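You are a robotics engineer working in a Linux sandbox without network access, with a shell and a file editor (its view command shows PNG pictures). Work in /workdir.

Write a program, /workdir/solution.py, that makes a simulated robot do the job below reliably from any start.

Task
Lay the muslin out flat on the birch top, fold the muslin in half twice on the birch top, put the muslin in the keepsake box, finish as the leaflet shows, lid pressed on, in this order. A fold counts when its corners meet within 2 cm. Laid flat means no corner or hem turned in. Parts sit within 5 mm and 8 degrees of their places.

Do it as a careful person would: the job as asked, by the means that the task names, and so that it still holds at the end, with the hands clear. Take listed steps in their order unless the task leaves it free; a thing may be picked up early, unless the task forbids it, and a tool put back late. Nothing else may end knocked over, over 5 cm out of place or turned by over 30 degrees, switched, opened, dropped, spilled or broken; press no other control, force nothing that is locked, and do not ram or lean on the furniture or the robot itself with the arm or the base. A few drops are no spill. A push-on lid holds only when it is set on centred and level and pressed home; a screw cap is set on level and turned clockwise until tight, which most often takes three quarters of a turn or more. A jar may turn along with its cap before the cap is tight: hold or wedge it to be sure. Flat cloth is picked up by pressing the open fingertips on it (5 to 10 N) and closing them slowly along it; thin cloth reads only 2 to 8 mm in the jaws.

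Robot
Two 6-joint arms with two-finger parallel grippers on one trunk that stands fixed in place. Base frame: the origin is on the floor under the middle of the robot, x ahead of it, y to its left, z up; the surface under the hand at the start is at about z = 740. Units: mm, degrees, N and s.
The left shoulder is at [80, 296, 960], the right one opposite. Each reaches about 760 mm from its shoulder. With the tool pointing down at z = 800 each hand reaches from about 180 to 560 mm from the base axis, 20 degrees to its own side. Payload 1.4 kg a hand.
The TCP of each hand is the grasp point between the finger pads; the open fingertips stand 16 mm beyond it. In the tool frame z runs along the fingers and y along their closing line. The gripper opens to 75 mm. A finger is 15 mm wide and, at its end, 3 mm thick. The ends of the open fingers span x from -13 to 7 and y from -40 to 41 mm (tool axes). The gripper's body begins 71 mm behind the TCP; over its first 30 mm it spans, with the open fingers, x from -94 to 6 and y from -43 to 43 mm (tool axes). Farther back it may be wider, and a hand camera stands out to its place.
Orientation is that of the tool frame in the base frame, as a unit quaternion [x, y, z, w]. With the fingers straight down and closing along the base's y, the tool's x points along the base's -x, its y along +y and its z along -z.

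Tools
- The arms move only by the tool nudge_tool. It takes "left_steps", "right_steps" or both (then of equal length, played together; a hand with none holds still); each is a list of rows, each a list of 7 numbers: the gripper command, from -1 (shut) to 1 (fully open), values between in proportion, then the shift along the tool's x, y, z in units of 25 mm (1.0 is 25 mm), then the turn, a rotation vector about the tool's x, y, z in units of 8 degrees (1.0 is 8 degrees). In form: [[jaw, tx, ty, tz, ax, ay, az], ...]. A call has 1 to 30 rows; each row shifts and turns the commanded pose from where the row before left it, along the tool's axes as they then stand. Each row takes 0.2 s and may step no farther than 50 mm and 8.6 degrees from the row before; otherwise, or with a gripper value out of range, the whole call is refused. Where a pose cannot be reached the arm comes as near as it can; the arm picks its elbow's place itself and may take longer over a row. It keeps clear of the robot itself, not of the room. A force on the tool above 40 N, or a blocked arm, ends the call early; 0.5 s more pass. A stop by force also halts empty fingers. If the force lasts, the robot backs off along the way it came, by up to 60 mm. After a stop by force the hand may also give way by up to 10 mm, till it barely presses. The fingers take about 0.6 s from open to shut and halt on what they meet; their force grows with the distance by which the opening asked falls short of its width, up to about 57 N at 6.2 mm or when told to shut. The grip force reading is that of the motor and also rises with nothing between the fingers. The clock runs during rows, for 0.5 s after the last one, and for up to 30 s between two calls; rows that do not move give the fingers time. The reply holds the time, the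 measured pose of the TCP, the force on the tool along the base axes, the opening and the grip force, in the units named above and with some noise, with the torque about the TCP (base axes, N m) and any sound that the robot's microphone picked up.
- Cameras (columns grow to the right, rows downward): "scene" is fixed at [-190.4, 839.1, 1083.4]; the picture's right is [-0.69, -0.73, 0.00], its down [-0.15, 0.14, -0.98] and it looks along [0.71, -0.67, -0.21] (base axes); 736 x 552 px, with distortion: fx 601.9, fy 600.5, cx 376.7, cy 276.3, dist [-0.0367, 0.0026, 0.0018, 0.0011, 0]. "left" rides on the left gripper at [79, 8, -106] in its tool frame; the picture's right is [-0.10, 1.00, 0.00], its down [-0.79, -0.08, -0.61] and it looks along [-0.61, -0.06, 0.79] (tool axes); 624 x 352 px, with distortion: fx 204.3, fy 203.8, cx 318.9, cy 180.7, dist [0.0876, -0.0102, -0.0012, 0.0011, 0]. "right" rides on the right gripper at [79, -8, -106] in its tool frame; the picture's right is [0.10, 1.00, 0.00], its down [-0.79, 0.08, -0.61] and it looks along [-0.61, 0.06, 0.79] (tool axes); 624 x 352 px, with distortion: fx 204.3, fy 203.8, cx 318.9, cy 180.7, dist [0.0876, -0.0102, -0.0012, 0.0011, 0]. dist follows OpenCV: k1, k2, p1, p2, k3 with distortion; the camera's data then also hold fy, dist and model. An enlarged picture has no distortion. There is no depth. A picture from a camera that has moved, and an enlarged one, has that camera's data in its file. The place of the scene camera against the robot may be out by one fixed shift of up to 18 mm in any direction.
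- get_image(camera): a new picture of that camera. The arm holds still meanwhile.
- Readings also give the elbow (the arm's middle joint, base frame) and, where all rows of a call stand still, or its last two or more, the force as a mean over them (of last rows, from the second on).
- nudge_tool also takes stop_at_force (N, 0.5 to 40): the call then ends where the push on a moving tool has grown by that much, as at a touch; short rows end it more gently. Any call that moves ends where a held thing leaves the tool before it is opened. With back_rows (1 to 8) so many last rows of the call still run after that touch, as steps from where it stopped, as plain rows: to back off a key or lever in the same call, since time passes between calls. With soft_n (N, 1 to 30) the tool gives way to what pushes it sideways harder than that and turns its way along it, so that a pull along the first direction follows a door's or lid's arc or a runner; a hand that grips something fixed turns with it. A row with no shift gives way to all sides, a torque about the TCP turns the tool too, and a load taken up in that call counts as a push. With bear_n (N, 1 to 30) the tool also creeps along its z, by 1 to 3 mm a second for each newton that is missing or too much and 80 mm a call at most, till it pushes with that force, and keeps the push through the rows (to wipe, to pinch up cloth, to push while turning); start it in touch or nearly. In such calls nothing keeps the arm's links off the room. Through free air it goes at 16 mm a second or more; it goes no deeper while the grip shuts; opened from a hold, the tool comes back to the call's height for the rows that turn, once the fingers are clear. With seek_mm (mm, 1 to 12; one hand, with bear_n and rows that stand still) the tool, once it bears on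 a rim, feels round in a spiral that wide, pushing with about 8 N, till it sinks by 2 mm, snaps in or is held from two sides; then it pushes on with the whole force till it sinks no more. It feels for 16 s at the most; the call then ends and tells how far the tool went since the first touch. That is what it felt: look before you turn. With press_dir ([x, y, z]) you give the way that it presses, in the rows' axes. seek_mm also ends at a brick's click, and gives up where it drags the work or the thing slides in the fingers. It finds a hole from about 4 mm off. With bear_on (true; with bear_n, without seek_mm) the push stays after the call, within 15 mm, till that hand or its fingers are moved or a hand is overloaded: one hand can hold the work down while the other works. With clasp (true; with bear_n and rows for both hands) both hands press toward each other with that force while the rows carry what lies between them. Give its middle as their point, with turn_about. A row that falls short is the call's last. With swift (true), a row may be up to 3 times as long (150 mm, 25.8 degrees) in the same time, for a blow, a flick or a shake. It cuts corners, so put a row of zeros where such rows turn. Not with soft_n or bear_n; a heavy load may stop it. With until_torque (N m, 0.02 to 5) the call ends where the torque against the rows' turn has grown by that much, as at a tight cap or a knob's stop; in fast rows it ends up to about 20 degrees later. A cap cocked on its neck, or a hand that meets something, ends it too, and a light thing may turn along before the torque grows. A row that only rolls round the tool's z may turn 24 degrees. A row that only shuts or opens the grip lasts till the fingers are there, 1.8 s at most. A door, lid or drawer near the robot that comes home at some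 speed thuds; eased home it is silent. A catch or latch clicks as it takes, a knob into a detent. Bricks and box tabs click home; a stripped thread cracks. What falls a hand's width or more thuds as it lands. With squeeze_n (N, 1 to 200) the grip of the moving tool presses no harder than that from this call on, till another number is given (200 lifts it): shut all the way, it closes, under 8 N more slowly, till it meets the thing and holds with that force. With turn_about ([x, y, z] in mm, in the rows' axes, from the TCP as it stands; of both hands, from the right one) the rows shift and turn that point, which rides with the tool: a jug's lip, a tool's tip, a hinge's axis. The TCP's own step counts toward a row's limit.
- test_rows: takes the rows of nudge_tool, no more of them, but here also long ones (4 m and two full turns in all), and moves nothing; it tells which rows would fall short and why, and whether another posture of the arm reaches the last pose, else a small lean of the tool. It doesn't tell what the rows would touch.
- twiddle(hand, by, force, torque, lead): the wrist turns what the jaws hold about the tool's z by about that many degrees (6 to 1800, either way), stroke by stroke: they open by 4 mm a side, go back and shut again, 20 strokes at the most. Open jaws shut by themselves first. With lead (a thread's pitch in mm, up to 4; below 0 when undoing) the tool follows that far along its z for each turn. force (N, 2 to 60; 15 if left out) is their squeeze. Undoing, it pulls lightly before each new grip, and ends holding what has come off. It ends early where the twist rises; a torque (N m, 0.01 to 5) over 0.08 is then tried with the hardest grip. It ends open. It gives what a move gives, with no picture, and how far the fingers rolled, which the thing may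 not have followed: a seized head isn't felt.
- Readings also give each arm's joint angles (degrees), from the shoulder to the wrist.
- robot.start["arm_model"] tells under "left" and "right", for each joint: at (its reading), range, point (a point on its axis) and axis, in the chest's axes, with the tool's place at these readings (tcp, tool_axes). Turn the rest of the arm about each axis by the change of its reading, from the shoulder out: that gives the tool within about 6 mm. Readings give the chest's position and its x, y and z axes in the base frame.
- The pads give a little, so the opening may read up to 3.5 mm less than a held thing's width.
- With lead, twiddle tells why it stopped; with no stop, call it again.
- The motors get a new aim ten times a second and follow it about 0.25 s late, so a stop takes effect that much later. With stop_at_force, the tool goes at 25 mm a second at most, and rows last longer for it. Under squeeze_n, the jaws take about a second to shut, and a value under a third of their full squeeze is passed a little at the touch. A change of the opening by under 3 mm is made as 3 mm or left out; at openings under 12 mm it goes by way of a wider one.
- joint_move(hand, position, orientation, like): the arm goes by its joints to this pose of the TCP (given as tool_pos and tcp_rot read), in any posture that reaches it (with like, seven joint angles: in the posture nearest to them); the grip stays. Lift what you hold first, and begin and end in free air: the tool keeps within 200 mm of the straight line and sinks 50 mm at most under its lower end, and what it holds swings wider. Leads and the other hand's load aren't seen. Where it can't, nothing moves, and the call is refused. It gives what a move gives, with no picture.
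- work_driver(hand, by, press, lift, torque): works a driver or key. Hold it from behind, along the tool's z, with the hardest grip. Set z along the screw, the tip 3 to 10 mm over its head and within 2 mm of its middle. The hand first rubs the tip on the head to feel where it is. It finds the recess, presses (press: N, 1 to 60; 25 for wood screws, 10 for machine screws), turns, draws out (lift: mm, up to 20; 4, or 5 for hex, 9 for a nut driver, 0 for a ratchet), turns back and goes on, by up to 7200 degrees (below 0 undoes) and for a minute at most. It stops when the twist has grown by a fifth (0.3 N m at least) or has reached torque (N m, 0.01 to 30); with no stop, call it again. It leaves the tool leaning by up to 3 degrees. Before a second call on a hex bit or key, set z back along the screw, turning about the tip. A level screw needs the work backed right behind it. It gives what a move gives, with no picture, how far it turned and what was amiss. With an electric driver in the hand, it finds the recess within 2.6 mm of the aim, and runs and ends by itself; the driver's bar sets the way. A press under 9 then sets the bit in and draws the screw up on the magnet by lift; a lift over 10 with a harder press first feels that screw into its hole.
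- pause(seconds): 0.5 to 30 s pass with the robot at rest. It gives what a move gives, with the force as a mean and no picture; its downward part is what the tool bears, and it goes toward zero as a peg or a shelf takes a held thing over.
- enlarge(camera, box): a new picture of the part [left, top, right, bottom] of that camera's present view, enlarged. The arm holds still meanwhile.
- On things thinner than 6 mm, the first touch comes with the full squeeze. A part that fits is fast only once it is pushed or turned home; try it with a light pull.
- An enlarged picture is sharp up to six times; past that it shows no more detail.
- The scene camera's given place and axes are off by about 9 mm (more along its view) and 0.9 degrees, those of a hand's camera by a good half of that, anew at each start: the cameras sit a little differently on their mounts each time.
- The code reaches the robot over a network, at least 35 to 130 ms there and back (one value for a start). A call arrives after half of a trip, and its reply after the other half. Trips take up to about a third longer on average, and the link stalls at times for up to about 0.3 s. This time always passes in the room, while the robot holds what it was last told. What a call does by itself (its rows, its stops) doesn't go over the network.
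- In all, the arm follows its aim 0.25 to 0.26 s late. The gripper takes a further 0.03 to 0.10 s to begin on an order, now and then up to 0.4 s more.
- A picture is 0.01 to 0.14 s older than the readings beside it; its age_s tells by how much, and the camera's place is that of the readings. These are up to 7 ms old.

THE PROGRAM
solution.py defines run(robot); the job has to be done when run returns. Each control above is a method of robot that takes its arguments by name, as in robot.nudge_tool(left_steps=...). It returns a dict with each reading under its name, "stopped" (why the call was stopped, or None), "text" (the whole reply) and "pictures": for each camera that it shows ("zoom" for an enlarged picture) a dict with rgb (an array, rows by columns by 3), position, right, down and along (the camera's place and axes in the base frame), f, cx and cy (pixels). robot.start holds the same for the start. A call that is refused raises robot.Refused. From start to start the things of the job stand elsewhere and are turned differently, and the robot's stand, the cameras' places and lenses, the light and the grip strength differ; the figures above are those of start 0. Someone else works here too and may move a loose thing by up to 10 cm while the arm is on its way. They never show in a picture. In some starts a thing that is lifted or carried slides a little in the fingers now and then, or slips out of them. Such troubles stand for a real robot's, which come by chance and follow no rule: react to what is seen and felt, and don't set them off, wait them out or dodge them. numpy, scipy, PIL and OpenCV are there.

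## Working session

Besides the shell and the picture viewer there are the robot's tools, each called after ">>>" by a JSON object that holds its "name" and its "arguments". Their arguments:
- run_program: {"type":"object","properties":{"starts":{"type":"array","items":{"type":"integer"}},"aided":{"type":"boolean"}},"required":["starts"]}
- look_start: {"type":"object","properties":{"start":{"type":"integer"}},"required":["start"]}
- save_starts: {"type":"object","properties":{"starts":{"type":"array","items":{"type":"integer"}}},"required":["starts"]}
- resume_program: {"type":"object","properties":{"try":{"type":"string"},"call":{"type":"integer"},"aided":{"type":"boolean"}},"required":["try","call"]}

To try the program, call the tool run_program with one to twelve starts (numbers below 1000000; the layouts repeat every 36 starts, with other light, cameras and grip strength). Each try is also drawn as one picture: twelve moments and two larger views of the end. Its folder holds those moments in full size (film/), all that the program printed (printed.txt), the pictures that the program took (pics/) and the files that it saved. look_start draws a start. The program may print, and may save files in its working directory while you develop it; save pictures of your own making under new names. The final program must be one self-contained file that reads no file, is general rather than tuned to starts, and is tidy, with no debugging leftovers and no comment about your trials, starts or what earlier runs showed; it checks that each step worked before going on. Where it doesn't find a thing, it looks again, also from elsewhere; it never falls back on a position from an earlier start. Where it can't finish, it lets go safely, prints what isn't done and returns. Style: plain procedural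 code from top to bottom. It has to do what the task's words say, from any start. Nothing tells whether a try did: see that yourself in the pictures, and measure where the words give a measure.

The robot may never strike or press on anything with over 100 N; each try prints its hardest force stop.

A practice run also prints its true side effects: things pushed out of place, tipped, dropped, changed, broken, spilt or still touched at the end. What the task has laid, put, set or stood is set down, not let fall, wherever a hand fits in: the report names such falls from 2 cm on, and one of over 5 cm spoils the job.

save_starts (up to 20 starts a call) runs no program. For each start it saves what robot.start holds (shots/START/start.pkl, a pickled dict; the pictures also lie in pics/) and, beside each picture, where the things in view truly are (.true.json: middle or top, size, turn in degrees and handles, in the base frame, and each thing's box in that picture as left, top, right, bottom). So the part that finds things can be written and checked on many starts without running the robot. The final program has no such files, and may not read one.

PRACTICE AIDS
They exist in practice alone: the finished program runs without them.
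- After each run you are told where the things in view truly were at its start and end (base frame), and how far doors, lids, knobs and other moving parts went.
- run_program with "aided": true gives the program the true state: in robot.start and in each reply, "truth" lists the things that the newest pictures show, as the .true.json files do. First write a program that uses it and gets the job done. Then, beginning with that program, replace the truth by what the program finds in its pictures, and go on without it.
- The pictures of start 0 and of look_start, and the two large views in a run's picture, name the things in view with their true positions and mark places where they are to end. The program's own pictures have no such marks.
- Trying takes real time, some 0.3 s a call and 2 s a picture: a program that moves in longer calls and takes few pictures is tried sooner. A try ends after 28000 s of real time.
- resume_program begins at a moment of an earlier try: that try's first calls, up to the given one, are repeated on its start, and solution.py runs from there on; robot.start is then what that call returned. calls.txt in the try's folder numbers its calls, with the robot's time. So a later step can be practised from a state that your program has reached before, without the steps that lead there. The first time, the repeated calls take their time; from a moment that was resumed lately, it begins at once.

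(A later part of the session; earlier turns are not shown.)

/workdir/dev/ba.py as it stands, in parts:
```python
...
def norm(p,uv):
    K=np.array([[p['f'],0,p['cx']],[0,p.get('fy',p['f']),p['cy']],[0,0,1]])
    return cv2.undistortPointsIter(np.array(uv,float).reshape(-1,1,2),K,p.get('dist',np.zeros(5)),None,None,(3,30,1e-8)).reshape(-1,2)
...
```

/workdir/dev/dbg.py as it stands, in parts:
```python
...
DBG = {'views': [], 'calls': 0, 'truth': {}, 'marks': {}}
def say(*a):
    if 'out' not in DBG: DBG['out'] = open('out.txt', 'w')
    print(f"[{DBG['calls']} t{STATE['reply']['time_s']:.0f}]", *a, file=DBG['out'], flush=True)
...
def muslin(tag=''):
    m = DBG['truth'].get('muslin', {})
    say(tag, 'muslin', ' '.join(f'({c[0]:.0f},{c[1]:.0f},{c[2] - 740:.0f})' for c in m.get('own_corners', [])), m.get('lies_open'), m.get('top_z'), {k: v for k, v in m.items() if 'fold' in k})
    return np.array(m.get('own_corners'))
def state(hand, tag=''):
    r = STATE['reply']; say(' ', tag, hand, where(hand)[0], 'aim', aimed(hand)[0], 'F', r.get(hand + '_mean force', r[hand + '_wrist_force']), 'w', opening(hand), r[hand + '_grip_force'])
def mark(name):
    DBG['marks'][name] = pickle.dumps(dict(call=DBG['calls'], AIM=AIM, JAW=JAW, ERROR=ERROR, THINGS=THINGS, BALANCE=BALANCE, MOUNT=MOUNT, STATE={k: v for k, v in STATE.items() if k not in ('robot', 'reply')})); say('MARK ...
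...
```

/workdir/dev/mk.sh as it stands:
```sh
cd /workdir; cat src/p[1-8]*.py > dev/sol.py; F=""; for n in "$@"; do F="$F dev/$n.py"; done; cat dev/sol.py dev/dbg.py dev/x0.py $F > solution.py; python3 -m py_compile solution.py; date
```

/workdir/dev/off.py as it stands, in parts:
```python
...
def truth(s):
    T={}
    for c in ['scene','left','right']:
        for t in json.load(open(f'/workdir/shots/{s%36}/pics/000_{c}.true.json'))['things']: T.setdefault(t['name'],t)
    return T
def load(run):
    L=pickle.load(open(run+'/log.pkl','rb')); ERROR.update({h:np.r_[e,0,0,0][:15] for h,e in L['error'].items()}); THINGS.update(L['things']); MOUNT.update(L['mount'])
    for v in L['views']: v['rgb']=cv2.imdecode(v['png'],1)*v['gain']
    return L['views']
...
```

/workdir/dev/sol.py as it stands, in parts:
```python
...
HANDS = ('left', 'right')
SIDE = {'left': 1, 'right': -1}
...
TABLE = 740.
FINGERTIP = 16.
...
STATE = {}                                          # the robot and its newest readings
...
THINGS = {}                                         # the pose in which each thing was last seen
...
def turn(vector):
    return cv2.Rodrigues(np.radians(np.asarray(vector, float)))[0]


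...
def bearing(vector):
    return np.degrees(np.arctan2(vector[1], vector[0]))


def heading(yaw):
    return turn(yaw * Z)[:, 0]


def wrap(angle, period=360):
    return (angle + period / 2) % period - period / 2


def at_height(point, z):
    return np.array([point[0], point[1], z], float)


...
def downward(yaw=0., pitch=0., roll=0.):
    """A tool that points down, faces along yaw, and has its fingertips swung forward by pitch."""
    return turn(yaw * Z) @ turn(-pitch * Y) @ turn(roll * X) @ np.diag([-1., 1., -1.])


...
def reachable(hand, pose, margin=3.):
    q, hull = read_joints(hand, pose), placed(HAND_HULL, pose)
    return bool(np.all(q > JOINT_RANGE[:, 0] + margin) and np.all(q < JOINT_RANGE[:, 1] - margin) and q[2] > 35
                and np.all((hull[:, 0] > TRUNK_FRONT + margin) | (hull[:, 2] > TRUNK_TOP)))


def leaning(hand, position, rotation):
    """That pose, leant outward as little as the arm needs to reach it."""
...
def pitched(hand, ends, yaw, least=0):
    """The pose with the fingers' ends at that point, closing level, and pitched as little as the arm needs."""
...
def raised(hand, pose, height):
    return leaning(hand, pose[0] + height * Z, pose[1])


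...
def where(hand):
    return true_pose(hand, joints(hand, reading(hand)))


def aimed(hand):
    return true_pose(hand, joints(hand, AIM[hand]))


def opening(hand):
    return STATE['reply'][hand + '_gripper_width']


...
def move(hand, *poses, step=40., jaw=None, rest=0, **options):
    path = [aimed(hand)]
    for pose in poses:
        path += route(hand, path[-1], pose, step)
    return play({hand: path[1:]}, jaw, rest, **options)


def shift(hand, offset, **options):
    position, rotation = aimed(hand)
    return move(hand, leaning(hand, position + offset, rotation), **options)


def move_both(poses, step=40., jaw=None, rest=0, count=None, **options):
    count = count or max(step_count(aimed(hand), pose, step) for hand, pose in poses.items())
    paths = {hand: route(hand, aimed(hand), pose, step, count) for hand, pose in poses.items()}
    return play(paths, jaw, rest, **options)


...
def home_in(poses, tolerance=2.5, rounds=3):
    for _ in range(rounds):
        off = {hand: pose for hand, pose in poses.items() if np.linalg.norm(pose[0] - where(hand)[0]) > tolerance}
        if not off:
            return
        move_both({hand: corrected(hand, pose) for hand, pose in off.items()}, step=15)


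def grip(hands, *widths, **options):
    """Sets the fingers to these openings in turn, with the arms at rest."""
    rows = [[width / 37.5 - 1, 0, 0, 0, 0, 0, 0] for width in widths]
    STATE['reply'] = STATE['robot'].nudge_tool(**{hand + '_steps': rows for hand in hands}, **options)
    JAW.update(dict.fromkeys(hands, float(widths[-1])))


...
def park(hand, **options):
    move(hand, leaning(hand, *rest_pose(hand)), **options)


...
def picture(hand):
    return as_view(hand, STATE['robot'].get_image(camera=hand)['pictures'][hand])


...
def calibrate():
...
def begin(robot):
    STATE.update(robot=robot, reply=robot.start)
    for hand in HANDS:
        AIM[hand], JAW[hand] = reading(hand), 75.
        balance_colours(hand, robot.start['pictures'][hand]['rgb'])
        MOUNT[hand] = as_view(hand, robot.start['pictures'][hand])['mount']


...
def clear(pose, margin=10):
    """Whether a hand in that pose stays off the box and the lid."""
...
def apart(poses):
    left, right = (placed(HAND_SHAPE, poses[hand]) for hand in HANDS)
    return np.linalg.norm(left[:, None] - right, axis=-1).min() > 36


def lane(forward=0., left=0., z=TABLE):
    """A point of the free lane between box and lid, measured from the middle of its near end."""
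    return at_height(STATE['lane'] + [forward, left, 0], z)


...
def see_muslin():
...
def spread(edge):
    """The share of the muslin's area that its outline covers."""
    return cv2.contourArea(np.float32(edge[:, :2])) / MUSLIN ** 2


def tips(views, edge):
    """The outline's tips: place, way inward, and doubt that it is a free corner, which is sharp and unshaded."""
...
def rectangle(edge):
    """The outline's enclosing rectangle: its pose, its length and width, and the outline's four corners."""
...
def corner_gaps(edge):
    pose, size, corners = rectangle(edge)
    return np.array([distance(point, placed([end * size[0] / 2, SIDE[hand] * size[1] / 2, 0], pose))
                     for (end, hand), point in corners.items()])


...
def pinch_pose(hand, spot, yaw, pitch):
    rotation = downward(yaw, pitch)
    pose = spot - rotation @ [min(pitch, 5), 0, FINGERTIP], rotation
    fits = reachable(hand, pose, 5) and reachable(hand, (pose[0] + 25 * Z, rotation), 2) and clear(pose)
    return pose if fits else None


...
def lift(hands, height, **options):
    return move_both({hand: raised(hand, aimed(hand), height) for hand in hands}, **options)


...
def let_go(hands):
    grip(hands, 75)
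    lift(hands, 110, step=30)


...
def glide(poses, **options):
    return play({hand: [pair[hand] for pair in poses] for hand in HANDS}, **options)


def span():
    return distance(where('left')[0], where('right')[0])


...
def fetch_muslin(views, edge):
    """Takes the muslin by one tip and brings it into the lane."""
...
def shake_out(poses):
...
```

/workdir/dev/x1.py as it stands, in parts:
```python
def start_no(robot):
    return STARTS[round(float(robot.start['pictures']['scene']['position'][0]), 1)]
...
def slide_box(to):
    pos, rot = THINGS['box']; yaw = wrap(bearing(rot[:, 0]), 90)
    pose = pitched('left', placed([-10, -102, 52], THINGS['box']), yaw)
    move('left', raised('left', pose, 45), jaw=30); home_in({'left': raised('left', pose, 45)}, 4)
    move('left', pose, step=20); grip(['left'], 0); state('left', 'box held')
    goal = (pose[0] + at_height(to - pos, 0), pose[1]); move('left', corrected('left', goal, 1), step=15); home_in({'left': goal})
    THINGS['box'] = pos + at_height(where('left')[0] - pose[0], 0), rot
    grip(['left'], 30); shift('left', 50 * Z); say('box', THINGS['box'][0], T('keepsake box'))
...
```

```bash
cd /workdir && cat dev/dbg.py dev/x0.py dev/vlook.py dev/vz.py dev/st1.py dev/mont.py; cat shots/0/pics/000_left.true.json | head -120
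```

```text
# ================= development layer
import pickle, time, traceback
np.set_printoptions(precision=1, suppress=True, linewidth=220)
DBG = {'views': [], 'calls': 0, 'truth': {}, 'marks': {}}
def say(*a):
    if 'out' not in DBG: DBG['out'] = open('out.txt', 'w')
    print(f"[{DBG['calls']} t{STATE['reply']['time_s']:.0f}]", *a, file=DBG['out'], flush=True)
def callers(): return [f.name for f in traceback.extract_stack() if f.name not in ('<module>', 'run', 'main', 'call', 'callers', 'as_view', 'picture', '<listcomp>', 'play')][-5:]
class Proxy:
    def __init__(self, robot): self.robot = robot; self.start = robot.start; self.Refused = robot.Refused; self.note(robot.start)
    def note(self, r):
        if 'truth' in r: DBG['truth'].update({t['name']: t for t in r['truth']})
    def __getattr__(self, name):
        def call(**k):
            try: r = getattr(self.robot, name)(**k)
            except self.Refused as e: say('  REFUSED', name, str(e)[:200], callers()); raise
            DBG['calls'] += 1; self.note(r)
            if name in ('nudge_tool', 'joint_move', 'pause'):
                odd = [l[:230] for l in r['text'].split('\n') if not l.startswith(('left_', 'right_', 'chest', 'time_s', 'truth', 'head', 'stops so far')) and 'joints allow' not in l]
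                if odd: say('  !!', name, odd, callers(), *[(h, joints(h, AIM[h]), np.array(r[h + '_joint angles'])) for h in HANDS if h + '_steps' in k])
            return r
        return call
_as_view = as_view
def as_view(hand, shot):
    v = _as_view(hand, shot)
    DBG['views'].append(dict({k: w for k, w in v.items() if k != 'rgb'}, png=cv2.imencode('.png', shot['rgb'])[1], gain=BALANCE[hand], call=DBG['calls'],
        tag=callers(), truth=dict(DBG['truth']), things=dict(THINGS), jaw=JAW.get(hand), t=STATE['reply']['time_s']))
    return v
def muslin(tag=''):
    m = DBG['truth'].get('muslin', {})
    say(tag, 'muslin', ' '.join(f'({c[0]:.0f},{c[1]:.0f},{c[2] - 740:.0f})' for c in m.get('own_corners', [])), m.get('lies_open'), m.get('top_z'), {k: v for k, v in m.items() if 'fold' in k})
    return np.array(m.get('own_corners'))
def state(hand, tag=''):
    r = STATE['reply']; say(' ', tag, hand, where(hand)[0], 'aim', aimed(hand)[0], 'F', r.get(hand + '_mean force', r[hand + '_wrist_force']), 'w', opening(hand), r[hand + '_grip_force'])
def mark(name):
    DBG['marks'][name] = pickle.dumps(dict(call=DBG['calls'], AIM=AIM, JAW=JAW, ERROR=ERROR, THINGS=THINGS, BALANCE=BALANCE, MOUNT=MOUNT, STATE={k: v for k, v in STATE.items() if k not in ('robot', 'reply')})); say('MARK', name)
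def restore(robot, blob):
    d = pickle.loads(blob); STATE.update(robot=robot, reply=robot.start)
    for k in ('AIM', 'JAW', 'ERROR', 'THINGS', 'BALANCE', 'MOUNT', 'STATE'): globals()[k].update(d[k])
def run(robot):
    t = time.time()
    try: main(Proxy(robot))
    except Exception: say(traceback.format_exc()); print('EXC', traceback.format_exc().split('\n')[-2])
    finally:
        say('end; real', round(time.time() - t))
        pickle.dump(dict(views=DBG['views'], error=ERROR, things=THINGS, mount=MOUNT, marks=DBG['marks'], state={k: v for k, v in STATE.items() if k not in ('robot', 'reply')}, extra=DBG.get('extra')), open('log.pkl', 'wb'))
STARTS = {-190.4: 0, -1076.1: 1, -183.2: 2, -150.0: 3, 141.5: 4, 91.3: 5, 145.1: 6, -69.2: 7, 124.0: 8, -431.3: 9, -166.3: 10, 167.9: 11, -263.1: 12, -59.2: 13, -333.3: 14, -29.3: 15, -257.6: 16, 33.6: 17, -447.9: 18, 11.2: 19, -254.6: 20, -1.5: 21, -322.0: 22, 37.2: 23, -107.8: 24, -93.2: 25, -201.4: 26, -19.9: 27, -260.4: 28, 120.2: 29, 113.9: 30, 21.8: 31, 89.6: 32, -731.4: 33, 38.0: 34, -196.0: 35}
from off import *
R=[f'../runs/{int(sys.argv[1]):03d}_start{k}' for k in sys.argv[2].split(',')]; N=int(sys.argv[3]) if len(sys.argv)>3 else 6; A=int(sys.argv[4]) if len(sys.argv)>4 else 0
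ims=[]
for r in R:
    V=load(r); st=pickle.load(open(r+'/log.pkl','rb'))['state']; STATE.update(st); mid=lane(120)
    O=[v for v in V if 'see_muslin' in v['tag']]; row=[]
    for k in range(2*A,len(O)-1,2):
        a,b=(top(v,mid,(440,440)) for v in O[k:k+2]); im=np.where((a.max(2)>70)[...,None],a,b).copy()
        px=lambda p:(int(220-(p[1]-mid[1])),int(220-(p[0]-mid[0])))
        m=O[k]['truth'].get('muslin',{})
        for j,c in enumerate(m.get('own_corners',[])): cv2.circle(im,px(c),4,(0,0,255),-1); cv2.putText(im,str(j),px(c),0,1,(0,0,255),2)
        cv2.putText(im,f"{sno(r)}.{k//2} {m.get('lies_open')}",(4,32),0,1.2,(0,255,255),3); row.append(im)
    ims+=(row+[np.zeros((441,441,3),np.uint8)]*N)[:N]
cv2.imwrite('a.png',mont(ims,N,1380//N))
from off import *
V=load(f'../runs/{sys.argv[1]}'); pat=sys.argv[2]; N=int(sys.argv[3]) if len(sys.argv)>3 else 3
S=[v for v in V if (pat=='zoom' and v['png'] is not None and v['rgb'].shape[0]!=352) or pat in v['tag']]
if len(sys.argv)>4: S=S[slice(*[int(x) if x else None for x in sys.argv[4].split(':')])]
cv2.imwrite('a.png',mont([label(bgr(v),f"{v['call']} {v['hand']}") for v in S],N,1380//N))
import re,sys,glob,numpy as np
np.set_printoptions(precision=0,suppress=True,linewidth=200)
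def C(l): return np.array(re.findall(r'\((-?\d+),(-?\d+),(-?\d+)\)',l),float)
rows=[]
for f in sorted(glob.glob(f'../runs/{int(sys.argv[1]):03d}_start*/out.txt')):
    s=f.split('start')[-1].split('/')[0]; cur={}
    for l in open(f):
        if 'look' in l and 'muslin' in l and '!!' not in l:
            c=C(l); op=float(l.split(') ')[-1].split()[0])
            if 'hang' in cur and 'laid' in cur:
                h=cur['hang']; o=np.argsort(-h[:,2]); t,b=o[:2],o[2:]
                if h[b,2].max()<75 and h[t,2].min()>235:
                    t=t[np.argsort(-h[t,1])]; b=b[np.argsort(-h[b,1])]; flip=cur['pre'][t,0].mean()>cur['pre'][b,0].mean()
                    rows.append((cur['v'],s,'flip' if flip else 'nat ',f"pre {cur['op']:.2f} span {cur['span']} hangtop {h[t,2]} bot {h[b,2]} dy {(h[b,1]-h[t,1])} laid far {cur['laid'][b,0]} z {cur['laid'][b,2]} near {cur['laid'][t,0]} drag {(c-cur['laid'])[b,0]} near {c[t,0]} z {c[t,2]} -> {op}"))
            cur={'pre':c,'op':op}
        elif 'variant' in l: cur['v']=l.split('variant')[-1].split('profile')[-1].strip()
        elif 'hang muslin' in l: cur['hang']=C(l)
        elif 'laid muslin' in l: cur['laid']=C(l)
        elif '  span' in l: cur['span']=l.split('span')[1].split()[0]
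for r in sorted(rows): print(*[x.replace('.]',']').replace('. ',' ') for x in r])
import pickle,numpy as np,cv2,sys
def mont(ims,cols,w):
    out=[]
    for i in ims:
        h=int(i.shape[0]*w/i.shape[1]); out.append(cv2.resize(i,(w,h),interpolation=cv2.INTER_AREA))
    H=max(o.shape[0] for o in out)
    out=[cv2.copyMakeBorder(o,0,H-o.shape[0],0,0,0) for o in out]
    while len(out)%cols: out.append(out[0]*0)
    return np.vstack([np.hstack(out[i:i+cols]) for i in range(0,len(out),cols)])
if __name__=='__main__':
    for c in ['scene','left','right']:
        ims=[]
        for s in range(36):
            d=pickle.load(open(f'shots/{s}/start.pkl','rb'))
            im=d['pictures'][c]['rgb'][:,:,::-1].copy()
            cv2.putText(im,str(s),(10,40),0,1.3,(0,255,255),3); ims.append(im)
            if c=='scene': print(s,d['pictures'][c]['position'],d['pictures'][c]['f'],d['pictures'][c]['rgb'].shape,d['pictures']['left']['f'],d['pictures']['left']['rgb'].shape,d['left_tool_pos'],d['right_tool_pos'],d['chest position'])
        cv2.imwrite(f'dev/m_{c}.png',mont(ims,6,330))
{"time_s": 0.0, "things": [{"name": "muslin", "centre": [444.0, 51.0, 758.0], "corners": [[455.0, 136.0, 743.0], [354.0, 88.0, 747.0], [417.0, -8.0, 752.0], [508.0, -1.0, 742.0]], "top_z": 792.0, "own_corners": [[354.0, 88.0, 747.0], [394.0, 5.0, 741.0], [508.0, -1.0, 742.0], [453.0, 124.0, 741.0]], "lies_open": 0.21, "box": [188, 115, 278, 197]}, {"name": "birch top", "top": [536.0, -5.0, 740.0], "size": [970.0, 612.0], "yaw": -90.0}, {"name": "keepsake box inside", "top": [375.0, 315.0, 744.0], "size": [200.0, 200.0], "yaw": -90.0}, {"name": "little tray", "centre": [563.0, -230.0, 756.0], "size": [199.0, 56.0, 20.0], "yaw": -98.0, "tilt": 0, "foot_top_z": [746.0, 766.0], "box": [62, 205, 181, 233]},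 {"name": "tooth tin", "centre": [582.0, -390.0, 757.0], "size": [41.0, 41.0, 25.0], "yaw": 61.0, "tilt": 16, "foot_top_z": [738.0, 777.0], "box": [41, 220, 78, 238]}, {"name": "toy brick", "centre": [463.0, -378.0, 758.0], "size": [25.0, 45.0, 24.0], "yaw": -91.0, "tilt": 0, "foot_top_z": [746.0, 770.0], "box": [-19, 178, 33, 203]}, {"name": "keepsake lid", "centre": [376.0, -148.0, 769.0], "size": [216.0, 216.0, 47.0], "yaw": -102.0, "tilt": 2, "foot_top_z": [740.0, 797.0], "box": [-34, 52, 189, 198]}, {"name": "room light switch", "centre": [300.0, -483.0, 1150.0], "handles": [[300.0, -478.0, 1150.0]], "moves": "slides", "axis": [0.0, -1.0, 0.0], "now": -0.0, "shut_open": [0.0, 4.0]}, {"name": "keepsake box", "centre": [375.0, 315.0, 775.0], "size": [208.0, 208.0, 70.0], "yaw": -90.0, "tilt": 0, "foot_top_z": [740.0, 810.0], "box": [294, 13, 511, 194]}, {"name": "lid board", "centre": [434.0, -245.0, 743.0], "size": [270.0, 320.0, 6.0], "yaw": -98.0, "tilt": 0, "foot_top_z": [740.0, 746.0], "box": [-32, 97, 185, 229]}]}
```

View /workdir/start0/pics/000_scene.png

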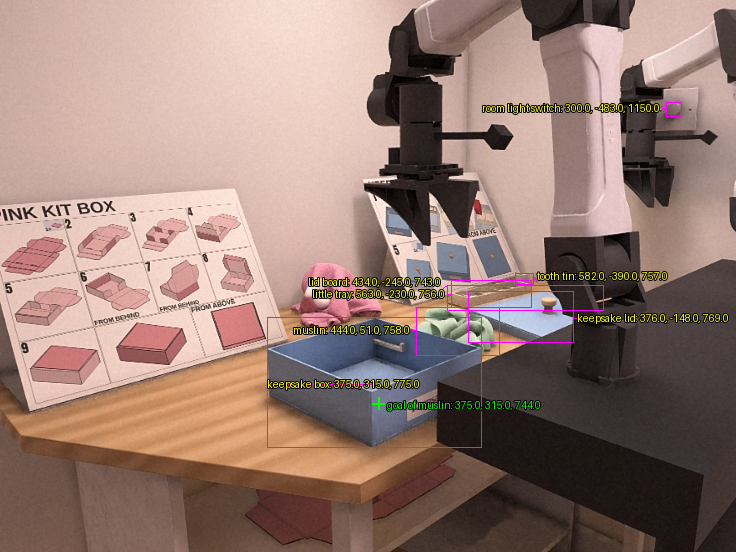

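```bash
cd /workdir/dev && python3 st1.py 17 | grep '^0' | cut -c1-230; python3 vlook.py 17 0,8,12,22,26,31 7 0
```

```text
0 0 nat  pre 0.67 span 207 hangtop [295 300] bot [29 60] dy [ -6 -34] laid far [536 537] z [1 1] near [293 291] drag [-1  0] near [271 271] z [14 14] -> 0.87
0 1 flip pre 0.64 span 174 hangtop [255 278] bot [31 37] dy [ 16 -51] laid far [528 515] z [1 1] near [292 295] drag [-30 -32] near [255 272] z [29 15] -> 0.86
0 12 flip pre 0.95 span 219 hangtop [283 271] bot [36 35] dy [-10 -37] laid far [532 506] z [1 8] near [292 301] drag [-34 -30] near [232 235] z [ 1 30] -> 0.93
0 15 flip pre 0.36 span 253 hangtop [271 286] bot [32 71] dy [-30 -17] laid far [489 486] z [1 5] near [272 282] drag [ 0 -1] near [258 261] z [ 1 31] -> 0.9
0 15 flip pre 0.80 span 238 hangtop [266 285] bot [38 31] dy [-24 -26] laid far [509 510] z [1 2] near [286 279] drag [-1 -1] near [259 279] z [17 23] -> 0.88
0 15 flip pre 0.90 span 238 hangtop [267 281] bot [72 34] dy [46 28] laid far [460 510] z [13  4] near [278 279] drag [-2  0] near [275 280] z [ 4 17] -> 0.81
0 15 nat  pre 0.74 span 241 hangtop [292 283] bot [61 47] dy [-26 -14] laid far [484 491] z [1 3] near [276 277] drag [-3  4] near [239 279] z [15  1] -> 0.87
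0 22 flip pre 0.51 span 223 hangtop [293 298] bot [68 54] dy [8 3] laid far [487 493] z [16  1] near [291 294] drag [-57 -32] near [249 278] z [ 5 11] -> 0.79
0 24 flip pre 0.79 span 250 hangtop [277 250] bot [52 60] dy [-44 -30] laid far [496 498] z [1 6] near [293 316] drag [-31 -25] near [262 288] z [11  5] -> 0.83
0 24 nat  pre 0.83 span 244 hangtop [276 254] bot [69 60] dy [-28 -24] laid far [487 488] z [0 1] near [291 312] drag [-26 -16] near [266 273] z [7 6] -> 0.84
0 26 flip pre 0.36 span 188 hangtop [294 266] bot [48 58] dy [-28 -37] laid far [519 484] z [0 7] near [292 301] drag [-37 -22] near [255 258] z [30  9] -> 0.85
0 26 flip pre 0.44 span 245 hangtop [270 262] bot [52 21] dy [-6  8] laid far [519 533] z [1 1] near [290 294] drag [-37 -24] near [242 265] z [13 15] -> 0.95
0 26 flip pre 0.73 span 242 hangtop [273 273] bot [46 58] dy [8 0] laid far [486 477] z [1 1] near [292 288] drag [-15 -18] near [267 258] z [4 2] -> 0.81
0 26 flip pre 0.85 span 232 hangtop [268 282] bot [21 34] dy [11  6] laid far [535 504] z [1 4] near [291 287] drag [-32 -16] near [257 241] z [13  1] -> 0.95
0 31 flip pre 0.74 span 245 hangtop [272 283] bot [34 22] dy [17 20] laid far [527 548] z [3 1] near [290 291] drag [-28 -33] near [246 250] z [13  1] -> 0.96
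0 5 flip pre 0.73 span 210 hangtop [271 258] bot [27 38] dy [-19 -49] laid far [536 496] z [1 1] near [292 306] drag [-35 -26] near [249 283] z [12  1] -> 0.87
0 5 flip pre 0.84 span 233 hangtop [283 271] bot [49 23] dy [32 38] laid far [509 529] z [2 1] near [293 286] drag [-32 -37] near [225 248] z [12  1] -> 0.94
0 5 nat  pre 0.21 span 164 hangtop [288 294] bot [67 61] dy [49 25] laid far [490 476] z [2 1] near [281 277] drag [-40 -23] near [213 245] z [2 1] -> 0.73
0 8 flip pre 0.22 span 119 hangtop [269 240] bot [71 40] dy [ -6 -48] laid far [494 501] z [1 1] near [301 331] drag [-27 -33] near [246 247] z [ 1 30] -> 0.64
0 8 flip pre 0.81 span 240 hangtop [267 267] bot [32 28] dy [-17   0] laid far [510 510] z [1 1] near [297 300] drag [-15 -28] near [248 256] z [13 16] -> 0.91
0 8 flip pre 0.89 span 239 hangtop [255 265] bot [39 60] dy [-13  35] laid far [494 495] z [1 1] near [290 293] drag [-28 -15] near [262 252] z [5 3] -> 0.81
0 8 nat  pre 0.64 span 234 hangtop [285 308] bot [52 59] dy [-11   8] laid far [503 503] z [1 1] near [300 292] drag [-13  -5] near [227 233] z [6 1] -> 0.93
```

View /workdir/dev/a.png

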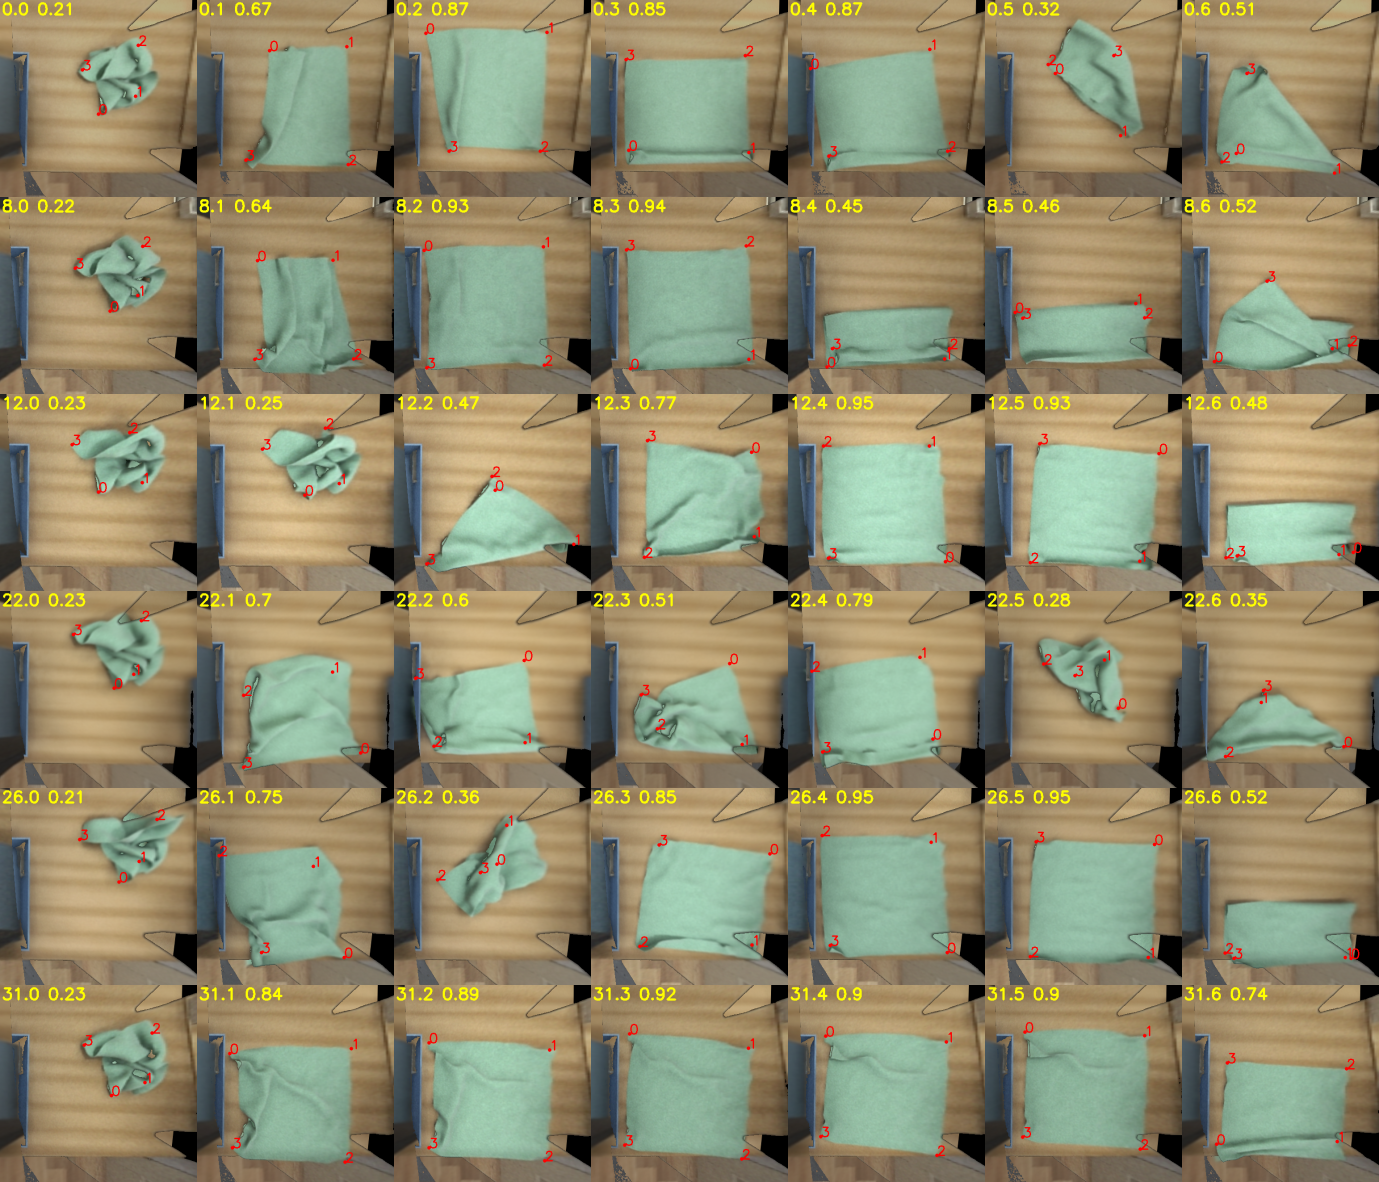

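```bash
cd /workdir/dev && cat > t16.py <<'E'
from off import *
d=pickle.load(open('../shots/0/start.pkl','rb'))['pictures']['scene']
A=np.array([d['right'],d['down'],d['along']]).T
for px in [(437,362),(440,410),(683,470),(683,552)]:
    r=A@[(px[0]-d['cx'])/d['f'],(px[1]-d['cy'])/d['f'],1]
    for x in (150,165,182): print(px,x,d['position']+r*(x-d['position'][0])/r[0])
for s in range(36):
    T=truth(s); b=np.array(T['keepsake box']['centre'])
    f=lambda n:(np.array(T[n]['centre'])[:2].astype(int).tolist(),int(T[n].get('yaw',0)),T[n].get('tilt'),int(T[n]['centre'][2])) if n in T else None
    print(s,b[:2].astype(int),'lid',f('keepsake lid'),'tray',f('little tray'),'tin',f('tooth tin'),'brick',f('toy brick'),'board',f('lid board')[:2],'mus',f('muslin')[0])
E
python3 t16.py | sed 's/, /,/g'; head -12 ../runs/017_start15/out.txt | cut -c1-420;  head -12 ../runs/017_start33/out.txt | cut -c1-300
```

```text
(437,362) 150 [150.  440.5 892.4]
(437,362) 165 [165. 423. 884.]
(437,362) 182 [182.  403.1 874.5]
(440,410) 150 [150.  434.7 843.6]
(440,410) 165 [165.  416.9 833. ]
(440,410) 182 [182.  396.7 821. ]
(683,470) 150 [ 150.  -250.9  511.1]
(683,470) 165 [ 165.  -299.   485.9]
(683,470) 182 [ 182.  -353.4  457.3]
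(683,552) 150 [ 150.  -305.3  314.4]
(683,552) 165 [ 165.  -355.7  280.5]
(683,552) 182 [ 182.  -412.9  242.1]
0 [375 315] lid ([376,-148],-102,2,769) tray ([563,-230],-98,0,756) tin ([582,-390],61,16,757) brick ([463,-378],-91,0,758) board ([434,-245],-98) mus [444,51]
1 [375 315] lid ([345,-224],-7,0,769) tray ([573,-213],-110,0,756) tin ([591,-372],-119,0,758) brick ([407,-381],104,0,758) board ([435,-260],-91) mus [498,35]
2 [375 315] lid ([348,-226],95,2,769) tray ([561,-171],-114,0,756) tin ([568,-422],80,12,756) brick ([460,-394],-90,0,758) board ([440,-275],-90) mus [455,46]
3 [375 315] lid ([381,-191],-14,0,769) tray ([563,-213],-88,0,756) tin ([542,-375],-169,0,758) brick ([612,-378],0,17,755) board ([438,-248],-88) mus [482,32]
4 [375 315] lid ([405,-198],16,0,769) tray ([588,-254],-96,0,756) tin ([528,-412],-38,0,758) brick ([424,-370],82,0,758) board ([460,-272],-96) mus [514,34]
5 [375 215] lid ([389,-266],14,2,769) tray ([582,-334],-92,0,756) tin ([530,-485],79,0,758) brick ([609,-488],168,0,758) board ([455,-361],-92) mus [499,-53]
6 [375 315] lid ([400,-223],-84,0,769) tray ([572,-196],-84,0,756) tin ([584,-338],-84,0,758) brick ([520,-377],-95,18,757) board ([451,-242],-84) mus [468,30]
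7 [375 215] lid ([383,-271],11,2,769) tray ([584,-333],-93,0,756) tin ([572,-475],-93,0,758) brick ([423,-502],139,10,756) board ([456,-358],-93) mus [476,-52]
8 [375 315] lid ([413,-205],0,0,769) tray ([590,-187],88,0,756) tin ([554,-401],-119,0,758) brick ([599,-337],-117,0,758) board ([461,-268],-91) mus [442,42]
9 [375 315] lid ([392,-177],-7,2,768) tray ([575,-263],-92,0,756) tin ([566,-405],-92,0,758) brick ([374,-385],-169,0,758) board ([448,-290],-92) mus [491,53]
10 [375 315] lid ([418,-239],-86,0,769) tray ([591,-220],-86,0,756) tin ([588,-398],-64,13,756) brick ([497,-404],149,10,756) board ([468,-260],-86) mus [463,54]
11 [375 315] lid ([392,-250],-90,0,769) tray ([566,-243],-90,0,756) tin ([609,-409],171,13,757) brick ([493,-388],83,0,758) board ([440,-275],-90) mus [515,37]
12 [375 315] lid ([403,-177],-72,0,769) tray ([580,-253],-91,0,756) tin ([574,-395],-91,0,758) brick ([472,-402],-91,0,758) board ([454,-283],-91) mus [470,42]
13 [375 315] lid ([415,-204],13,0,769) tray ([591,-236],-92,0,756) tin ([558,-413],14,12,756) brick ([388,-386],-66,0,758) board ([465,-265],-92) mus [485,45]
14 [375 315] lid ([403,-262],-82,0,769) tray ([569,-147],-75,0,756) tin ([608,-354],148,0,758) brick ([514,-395],-2,0,758) board ([454,-280],-82) mus [432,45]
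15 [325 315] lid ([344,-251],-87,0,769) tray ([532,-231],86,0,756) tin ([491,-408],-28,19,758) brick ([400,-401],-76,0,758) board ([393,-274],-87) mus [418,49]
16 [375 315] lid ([357,-167],-3,2,768) tray ([570,-246],-92,0,756) tin ([539,-412],-157,0,758) brick ([356,-399],177,0,758) board ([443,-275],-92) mus [489,46]
17 [325 315] lid ([311,-178],-174,2,769) tray ([510,-227],-88,0,756) tin ([531,-374],-132,0,758) brick ([408,-381],-88,0,758) board ([385,-262],-88) mus [408,51]
18 [375 315] lid ([360,-184],102,2,768) tray ([566,-243],-90,0,756) tin ([599,-416],-138,16,757) brick ([409,-375],-123,0,758) board ([440,-275],-90) mus [524,38]
19 [375 315] lid ([369,-249],91,2,769) tray ([587,-187],-80,0,756) tin ([457,-418],-97,0,758) brick ([364,-399],96,0,758) board ([448,-290],-93) mus [505,48]
20 [375 315] lid ([369,-237],178,2,769) tray ([567,-246],-92,0,756) tin ([587,-393],137,0,758) brick ([441,-396],-103,0,758) board ([440,-274],-92) mus [440,43]
21 [375 315] lid ([401,-205],-87,0,769) tray ([582,-219],-85,0,756) tin ([404,-397],-92,0,758) brick ([530,-366],89,0,758) board ([459,-261],-85) mus [438,39]
22 [375 315] lid ([369,-190],-80,2,768) tray ([582,-243],-89,0,756) tin ([545,-422],-76,12,756) brick ([389,-373],-166,0,758) board ([456,-277],-89) mus [480,44]
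23 [375 315] lid ([371,-279],-82,0,769) tray ([560,-224],-92,0,756) tin ([559,-388],-82,0,758) brick ([362,-454],43,10,756) board ([422,-297],-82) mus [514,36]
24 [375 215] lid ([394,-347],-98,0,769) tray ([568,-363],-98,0,756) tin ([547,-517],-102,0,758) brick ([487,-509],159,0,758) board ([438,-378],-98) mus [409,-50]
25 [375 315] lid ([412,-237],-84,0,769) tray ([584,-210],-84,0,756) tin ([569,-388],-112,14,757) brick ([438,-394],26,0,758) board ([462,-256],-84) mus [497,37]
26 [375 315] lid ([388,-153],66,0,769) tray ([599,-212],87,9,755) tin ([599,-374],-76,15,757) brick ([502,-390],-15,0,758) board ([433,-262],-90) mus [486,31]
27 [375 315] lid ([412,-247],180,0,769) tray ([572,-251],-93,0,756) tin ([546,-416],165,0,758) brick ([404,-388],-97,0,758) board ([445,-277],-93) mus [401,58]
28 [375 315] lid ([377,-189],-149,3,769) tray ([567,-259],-89,0,756) tin ([564,-401],-89,0,758) brick ([508,-418],93,0,758) board ([441,-292],-89) mus [449,28]
29 [375 315] lid ([430,-158],174,0,769) tray ([608,-179],-89,9,755) tin ([568,-394],-88,0,758) brick ([510,-414],73,0,758) board ([443,-288],-88) mus [473,27]
30 [325 315] lid ([331,-199],79,0,769) tray ([521,-229],-88,0,756) tin ([549,-404],-58,14,757) brick ([457,-369],50,0,758) board ([396,-265],-88) mus [449,46]
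31 [375 315] lid ([390,-238],-82,0,769) tray ([562,-208],-82,0,756) tin ([590,-371],-149,0,758) brick ([471,-403],97,0,752) board ([441,-256],-82) mus [441,32]
32 [375 315] lid ([367,-262],-94,0,769) tray ([563,-190],-103,0,756) tin ([515,-395],-138,0,758) brick ([425,-411],-94,0,758) board ([413,-291],-94) mus [519,42]
33 [275 315] lid ([266,-228],-173,0,769) tray ([465,-157],-91,0,756) tin ([466,-319],-78,0,758) brick ([326,-409],-111,13,756) board ([338,-264],-90) mus [388,41]
34 [275 315] lid ([321,-204],84,0,769) tray ([492,-262],-91,0,756) tin ([492,-417],-119,0,758) brick ([387,-440],-176,10,756) board ([366,-292],-91) mus [390,26]
35 [375 315] lid ([392,-242],-89,0,769) tray ([566,-232],-89,0,756) tin ([583,-402],-150,18,758) brick ([373,-413],175,11,756) board ([441,-266],-89) mus [454,30]
[38 t50]   !! nudge_tool ['stopped in row 1 (right hand): the force on the tool passed its limit at 46 N (the readings are from after the stop); the commanded pose is now the measured one'] ['_run_code', 'prepare', 'lid_aside', 'home_in', 'move_both'] ('right', array([ 17.1,  28.6, 129.1,  20.4,  -4.7, -68.6]), array([ 18.9,  18.5,   0. , 125.6,  35.3,  91.1, -66.5]))
[39 t52]   lid held right [ 352.8 -252.6  806.7] aim [ 337.9 -255.5  807.2] F [-0.04, 0.33, 4.3] w 0.0 39.7
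[42 t56]   lid down right [ 259.6 -239.2  780.7] aim [ 253.6 -245.4  786.1] F [-0.9, -0.7, 6.7] w 0.0 40.2
[44 t59] lid [ 257.6 -242.8  785.9] [ 370. -253.  769.] -87.0
[48 t65]   box held left [314.6 214.9 809.6] aim [312.5 215.3 807.9] F [-0.56, 0.68, 1.99] w 2.9 52.5
[52 t69] box [323.  370.7 740. ] [323. 368. 775.]
[56 t74] look 0 muslin (330,61,6) (362,12,1) (499,-8,1) (436,132,1) 0.24 796.0 {}
[56 t74]    area 0.21 size [162.  155.8] gaps [80.5 21.6 37.3 10.3] tips [([342.0, 4.0], np.float64(1.5)), ([429.0, -10.0], np.float64(3.0)), ([495.0, -5.0], np.float64(1.0)), ([502.0, 33.0], np.float64(3.4)), ([477.0, 109.0], np.float64(4.5)), ([432.0, 145.0], np.float64(1.5)), ([346.0, 37.0], np.float64(3.2))]
[56 t74] variant shut 0 profile 1
[56 t74] pair (array([435.9, 129.8, 756.6]), -57, 26) (array([486.8,   5.9, 756.2]), 103, 32)
[61 t80]   down [('left', np.float64(756.1), 8.9), ('right', np.float64(754.9), 5.2)]
[62 t87]   shut 0 dt 6.9 [(1.7, 51.7), (0.0, 40.0)]
[37 t51]   lid held right [ 262.4 -228.1  785.2] aim [ 261.1 -228.1  783.9] F [0.04, 0.47, 0.97] w 26.6 51.1
[41 t54] Traceback (most recent call last):
  File "solution.py", line 856, in run
    try: main(Proxy(robot))
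         ~~~~^^^^^^^^^^^^^^
  File "solution.py", line 944, in main
    s = start_no(robot); prepare(robot); i = [0, 8, 12, 22, 26, 31, 29, 1, 5, 15, 33, 24].index(s)
                         ~~~~~~~^^^^^^^
  File "solution.py", line 942, in prepare
    lid_aside(); park('right'); slide_box(b + 55 * Y); park('left')
    ~~~~~~~~~^^
  File "solution.py", line 937, in lid_aside
```

```bash
cd /workdir
cat > dev/c3.py <<'E'
def lid_aside():
    box = THINGS['box'][0]; picture('right'); pos = at_height(T('keepsake lid'), THINGS['lid'][0][2]); rot = THINGS['lid'][1]; yaw = wrap(bearing(rot[:, 0]), 90)
    x = max(box[0] - 65, 265); y = box[1] - 560
    for n in ('toy brick', 'tooth tin'):
        if T(n)[0] < x + 108 + 38: y = max(y, T(n)[1] + 108 + 40)
    for _ in range(2):
        pose = pitched('right', pos + 25 * Z, (10 + yaw / 2) if x > 290 else 82 + yaw)
        move('right', raised('right', pose, 45), jaw=55); picture('right'); pos = at_height(T('keepsake lid'), pos[2])
    home_in({'right': raised('right', pose, 45)}, 3)
    move('right', pose, step=20); home_in({'right': pose}); grip(['right'], 0); state('right', 'lid held')
    goal = np.array([x, y, pose[0][2]]), turn(-yaw * Z) @ pose[1]
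    move('right', raised('right', pose, 40), raised('right', goal, 40), step=25); home_in({'right': raised('right', goal, 40)}, 4)
    shift('right', -48 * Z, step=15); grip(['right'], 55); shift('right', 60 * Z); say('lid', goal[0], T('keepsake lid'), DBG['truth']['keepsake lid']['yaw'])
    THINGS['lid'] = at_height(goal[0], 746), np.eye(3)
def prepare(robot):
    begin(robot); calibrate(); STATE['home'] = THINGS['box']; b = THINGS['box'][0]
    STATE['lane'] = np.array([max(b[0] - 105, 252), b[1] - 228, TABLE])
    lid_aside(); park('right'); slide_box(b + 55 * Y); park('left')
def grips(): return [(opening(h), STATE['reply'][h + '_grip_force']) for h in HANDS]
def shut_slowly(hands): grip(hands, 0)
def look(tag):
    views, edge = see_muslin(); muslin('look ' + tag)
    say('   area %.2f' % spread(edge), 'size', rectangle(edge)[1], 'gaps', corner_gaps(edge), 'tips', [(t[0][:2].round().tolist(), round(float(t[2]), 1)) for t in tips(views, edge)]); return views, edge

# pinch styles: inset from the side hem, inset from the held hem, facing
STYLES = {0: (15, 6, 'in'), 1: (14, 24, 'in'), 2: (24, 10, 'fwd'), 3: (21, 21, 'diag')}
def facing(hand, body):
    kind = STYLES[STATE['style']][2]
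    return -80 * SIDE[hand] if kind == 'in' else 0 if kind == 'fwd' else 45 * SIDE[hand] * body
def pair_poses(ends, body):
    a, b, kind = STYLES[STATE['style']]
    axis = bearing(ends['left'][0] - ends['right'][0]); spots = {}
    for hand in HANDS:
        way = -SIDE[hand] * heading(axis)
        if STATE['square']: spots[hand] = ends[hand][0] + a * way + b * body * heading(axis - 90)
        else: spots[hand] = ends[hand][0] + 9 * ends[hand][1] + 9 * way
    for splay in (0, 20, 40):
        options = {hand: [pinch_pose(hand, spots[hand], axis - 90 + facing(hand, body) + splay * SIDE[hand], pitch) for pitch in range(2, 45, 6)] for hand in HANDS}
        for i, j in sorted(np.ndindex(8, 8), key=lambda ij: ij[0] ** 2 + ij[1] ** 2):
            poses = {'left': options['left'][i], 'right': options['right'][j]}
            if all(poses.values()) and apart(poses): return poses
    return None
def best_pair(views, edge, dice):
    found, options = tips(views, edge), []
    for left in found:
        for right in found:
            gap = left[0] - right[0]; length = np.linalg.norm(gap)
            if length < 70 or abs(bearing(gap) - 90) > 75: continue
            across = np.cross(edge - left[0], gap)[:, 2] / length
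            body = 1 if across.mean() > 0 else -1
            cost = (left[2] + right[2] + min(across.max(), -across.min()) / 30 + abs(bearing(gap) - 90) / 90
                    + min(abs(length - 262) / 35, 2.5) + (length > 295) * 2 + dice() + 2.5 * (body == STATE.get('body')))
            options.append((cost, {'left': left, 'right': right}, body))
    for _, ends, body in sorted(options, key=lambda option: option[0]):
        poses = pair_poses(ends, body)
        if poses: STATE['body'] = body; return poses
    return None
def abreast(middle, half, axis=90.):
    poses = {}
    for hand in HANDS:
        point, yaw = middle + SIDE[hand] * half * heading(axis), axis - 90 + facing(hand, STATE['body'])
        least = int(np.clip((112 - half) * .55, 2, 40))
        tries = [(point, downward(yaw, pitch)) for pitch in range(least, least + 23, 2)] if point[2] < 800 else []
        poses[hand] = next((pose for pose in tries if reachable(hand, pose, 5)), None) or leaning(hand, point, downward(yaw, least))
    return poses
def along(run, z): return lane(340 - run if STATE['body'] > 0 else -55 + run, 0, z)
def hang():
    left, right = (aimed(hand)[0] for hand in HANDS)
    half, axis = min(span() / 2, 116), bearing(left - right)
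    start, end = at_height((left + right) / 2, 850), along(110, 1030)
    lift(HANDS, 40)
    move_both(abreast(start, half, np.clip(axis, 30, 150)))
    glide([abreast(start + part * (end - start), half, axis + (90 - axis) * max(part, .3)) for part in np.linspace(0, 1, 8)[1:]], rest=1)
    slack_then = 2 * half - span()
    while half < 138 and 2 * half - span() < 12 + min(slack_then, 0) and all(map(holding, HANDS)):
        half += 6
        move_both(abreast(end, half))
    say('  span %.0f' % span(), grips()); muslin('hang')
    return span() / 2 + 2
LAY = [(25, 268), (50, 261), (80, 252), (110, 239), (140, 220), (170, 195), (200, 165), (230, 133), (260, 100), (290, 66), (312, 40)]
def lay(half):
    drop = STYLES[STATE['style']][1] - 6
    glide([abreast(along(x, TABLE + z - drop), half) for x, z in [(80, 300), (50, 298), (25, 294), (10, 288), (0, 282), (0, 278), (0, 276), (0, 275), (0, 275), (0, 275)]]
          + [abreast(along(x * (330 - drop) / 330, TABLE + z - drop * z / 268), half) for x, z in LAY])
    poses = abreast(along(328 - drop, TABLE + FINGERTIP + 4), half)
    move_both(poses, step=12); home_in(poses, 3, 1); muslin('laid'); say('  tcp', *[where(h)[0] for h in HANDS])
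    if STATE['release']:
        lift(HANDS, -12, step=6); grip(HANDS, 42); lift(HANDS, 30, step=15); lift(HANDS, 90)
    else: let_go(HANDS)
def drop_in_lane(hand, _old=drop_in_lane): STATE['body'] = None; _old(hand)
E
cat > dev/e13.py <<'E'
VAR = [(0, 0), (1, 0), (1, 1), (2, 0), (2, 1), (3, 1)]
def main(robot):
    s = start_no(robot); prepare(robot); i = [0, 8, 12, 22, 26, 31, 29, 1, 5, 15, 33, 24].index(s)
    rng = np.random.default_rng(s); stale = 0; best = 0
    for n in range(10):
        views, edge = look(str(n)); mark(f'look{n}')
        STATE['square'] = spread(edge) > .8
        STATE['style'], STATE['release'] = VAR[(i + n // 5 * 3) % 6] if STATE['square'] else (0, 0)
        try:
            stale = 0 if spread(edge) > min(best + .05, .8) else stale + 1; best = spread(edge)
            poses = best_pair(views, edge, lambda: rng.random() * stale)
            say('variant', STATE['square'], STATE['style'], STATE['release'], STATE.get('body'))
            if poses: say('pair', *[(p[0], round(bearing(-p[1][:, 0])), round(np.degrees(np.arccos(-p[1][2, 2])))) for p in poses.values()]); shake_out(poses)
            else: say('fetch'); fetch_muslin(views, edge)
        except RuntimeError as e:
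            say('ERR', e); let_go(HANDS)
    look('end')
E
cat > dev/t17.py <<'E'
from off import *
exec(open('c3.py').read())
for x0,y0 in ((270,87),(252,87),(270,-13)):
  STATE['lane']=np.array([x0,y0,740.]); THINGS['box']=np.array([x0+105,y0+283,740.]),np.eye(3); THINGS['lid']=np.array([x0+40,y0-332,746.]),np.eye(3)
  for st in range(4):
    for body in (1,-1):
        STATE.update(style=st,body=body,square=True); drop=STYLES[st][1]-6; out=[]
        for x,z in [(0,280),(110,290),(110,239),(230,133),(312,40),(328-drop,20)]:
            try: P=abreast(along(x,740+z),115); out.append('%d/%d%s'%(*[np.degrees(np.arccos(-p[1][2,2])) for p in P.values()],'' if apart(P) and all(clear(p) for p in P.values()) else '!'))
            except RuntimeError as e: out.append('X')
        xc=2 if body>0 else 275
        print(x0,y0,st,body,*out,'pinch',pair_poses({h:(lane(xc,135*SIDE[h]),None) for h in HANDS},body) is not None)
E
bash dev/mk.sh x1 c3 e13; cd dev; python3 t17.py
```

```text
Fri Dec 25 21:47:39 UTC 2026
270 87 0 1 32/45 14/29 7/21 1/1 1/1 1/1 pinch True
270 87 0 -1 1/3 3/9 1/1 1/1 1/18 1/21 pinch True
270 87 1 1 32/45 14/29 7/21 1/1 1/1 1/1 pinch True
270 87 1 -1 1/3 3/9 1/1 1/1 1/18 1/15 pinch True
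270 87 2 1 37/49 17/31 11/23 1/1 1/1 1/1 pinch True
270 87 2 -1 1/3 3/9 1/1 1/1 1/15 1/18 pinch True
270 87 3 1 35/42 15/24 9/18 1/1 1/1 1/1 pinch True
270 87 3 -1 1/3 3/9 1/1 1/3 1/15 1/15 pinch True
252 87 0 1 28/43 12/25 5/19 1/1 1/1 1/1 pinch True
252 87 0 -1 3/3 3/9 1/1 1/1 1/11 1/15 pinch True
252 87 1 1 28/43 12/25 5/19 1/1 1/1 1/1 pinch True
252 87 1 -1 3/3 3/9 1/1 1/1 1/11 1/10 pinch True
252 87 2 1 35/45 15/27 7/19 1/1 1/1 X pinch True
252 87 2 -1 3/3 3/9 1/1 1/1 1/11 1/14 pinch True
252 87 3 1 31/40 13/20 5/14 1/1 1/1 1/1 pinch True
252 87 3 -1 1/3 3/9 1/1 1/1 1/11 1/11 pinch True
270 -13 0 1 39/36 21/19 13/11 1/1 1/1 1/1 pinch True
270 -13 0 -1 1/1 5/5 1/1 1/1 4/1 10/6 pinch True
270 -13 1 1 39/36 21/19 13/11 1/1 1/1 1/1 pinch True
270 -13 1 -1 1/1 5/5 1/1 1/1 4/1 4/1 pinch True
270 -13 2 1 43/41 23/21 17/15 1/1 1/1 1/1 pinch True
270 -13 2 -1 1/1 5/5 1/1 1/1 7/6 10/7 pinch True
270 -13 3 1 38/36 18/16 10/10 1/1 1/1 1/1 pinch True
270 -13 3 -1 1/1 5/5 1/1 1/1 7/4 7/4 pinch True
```

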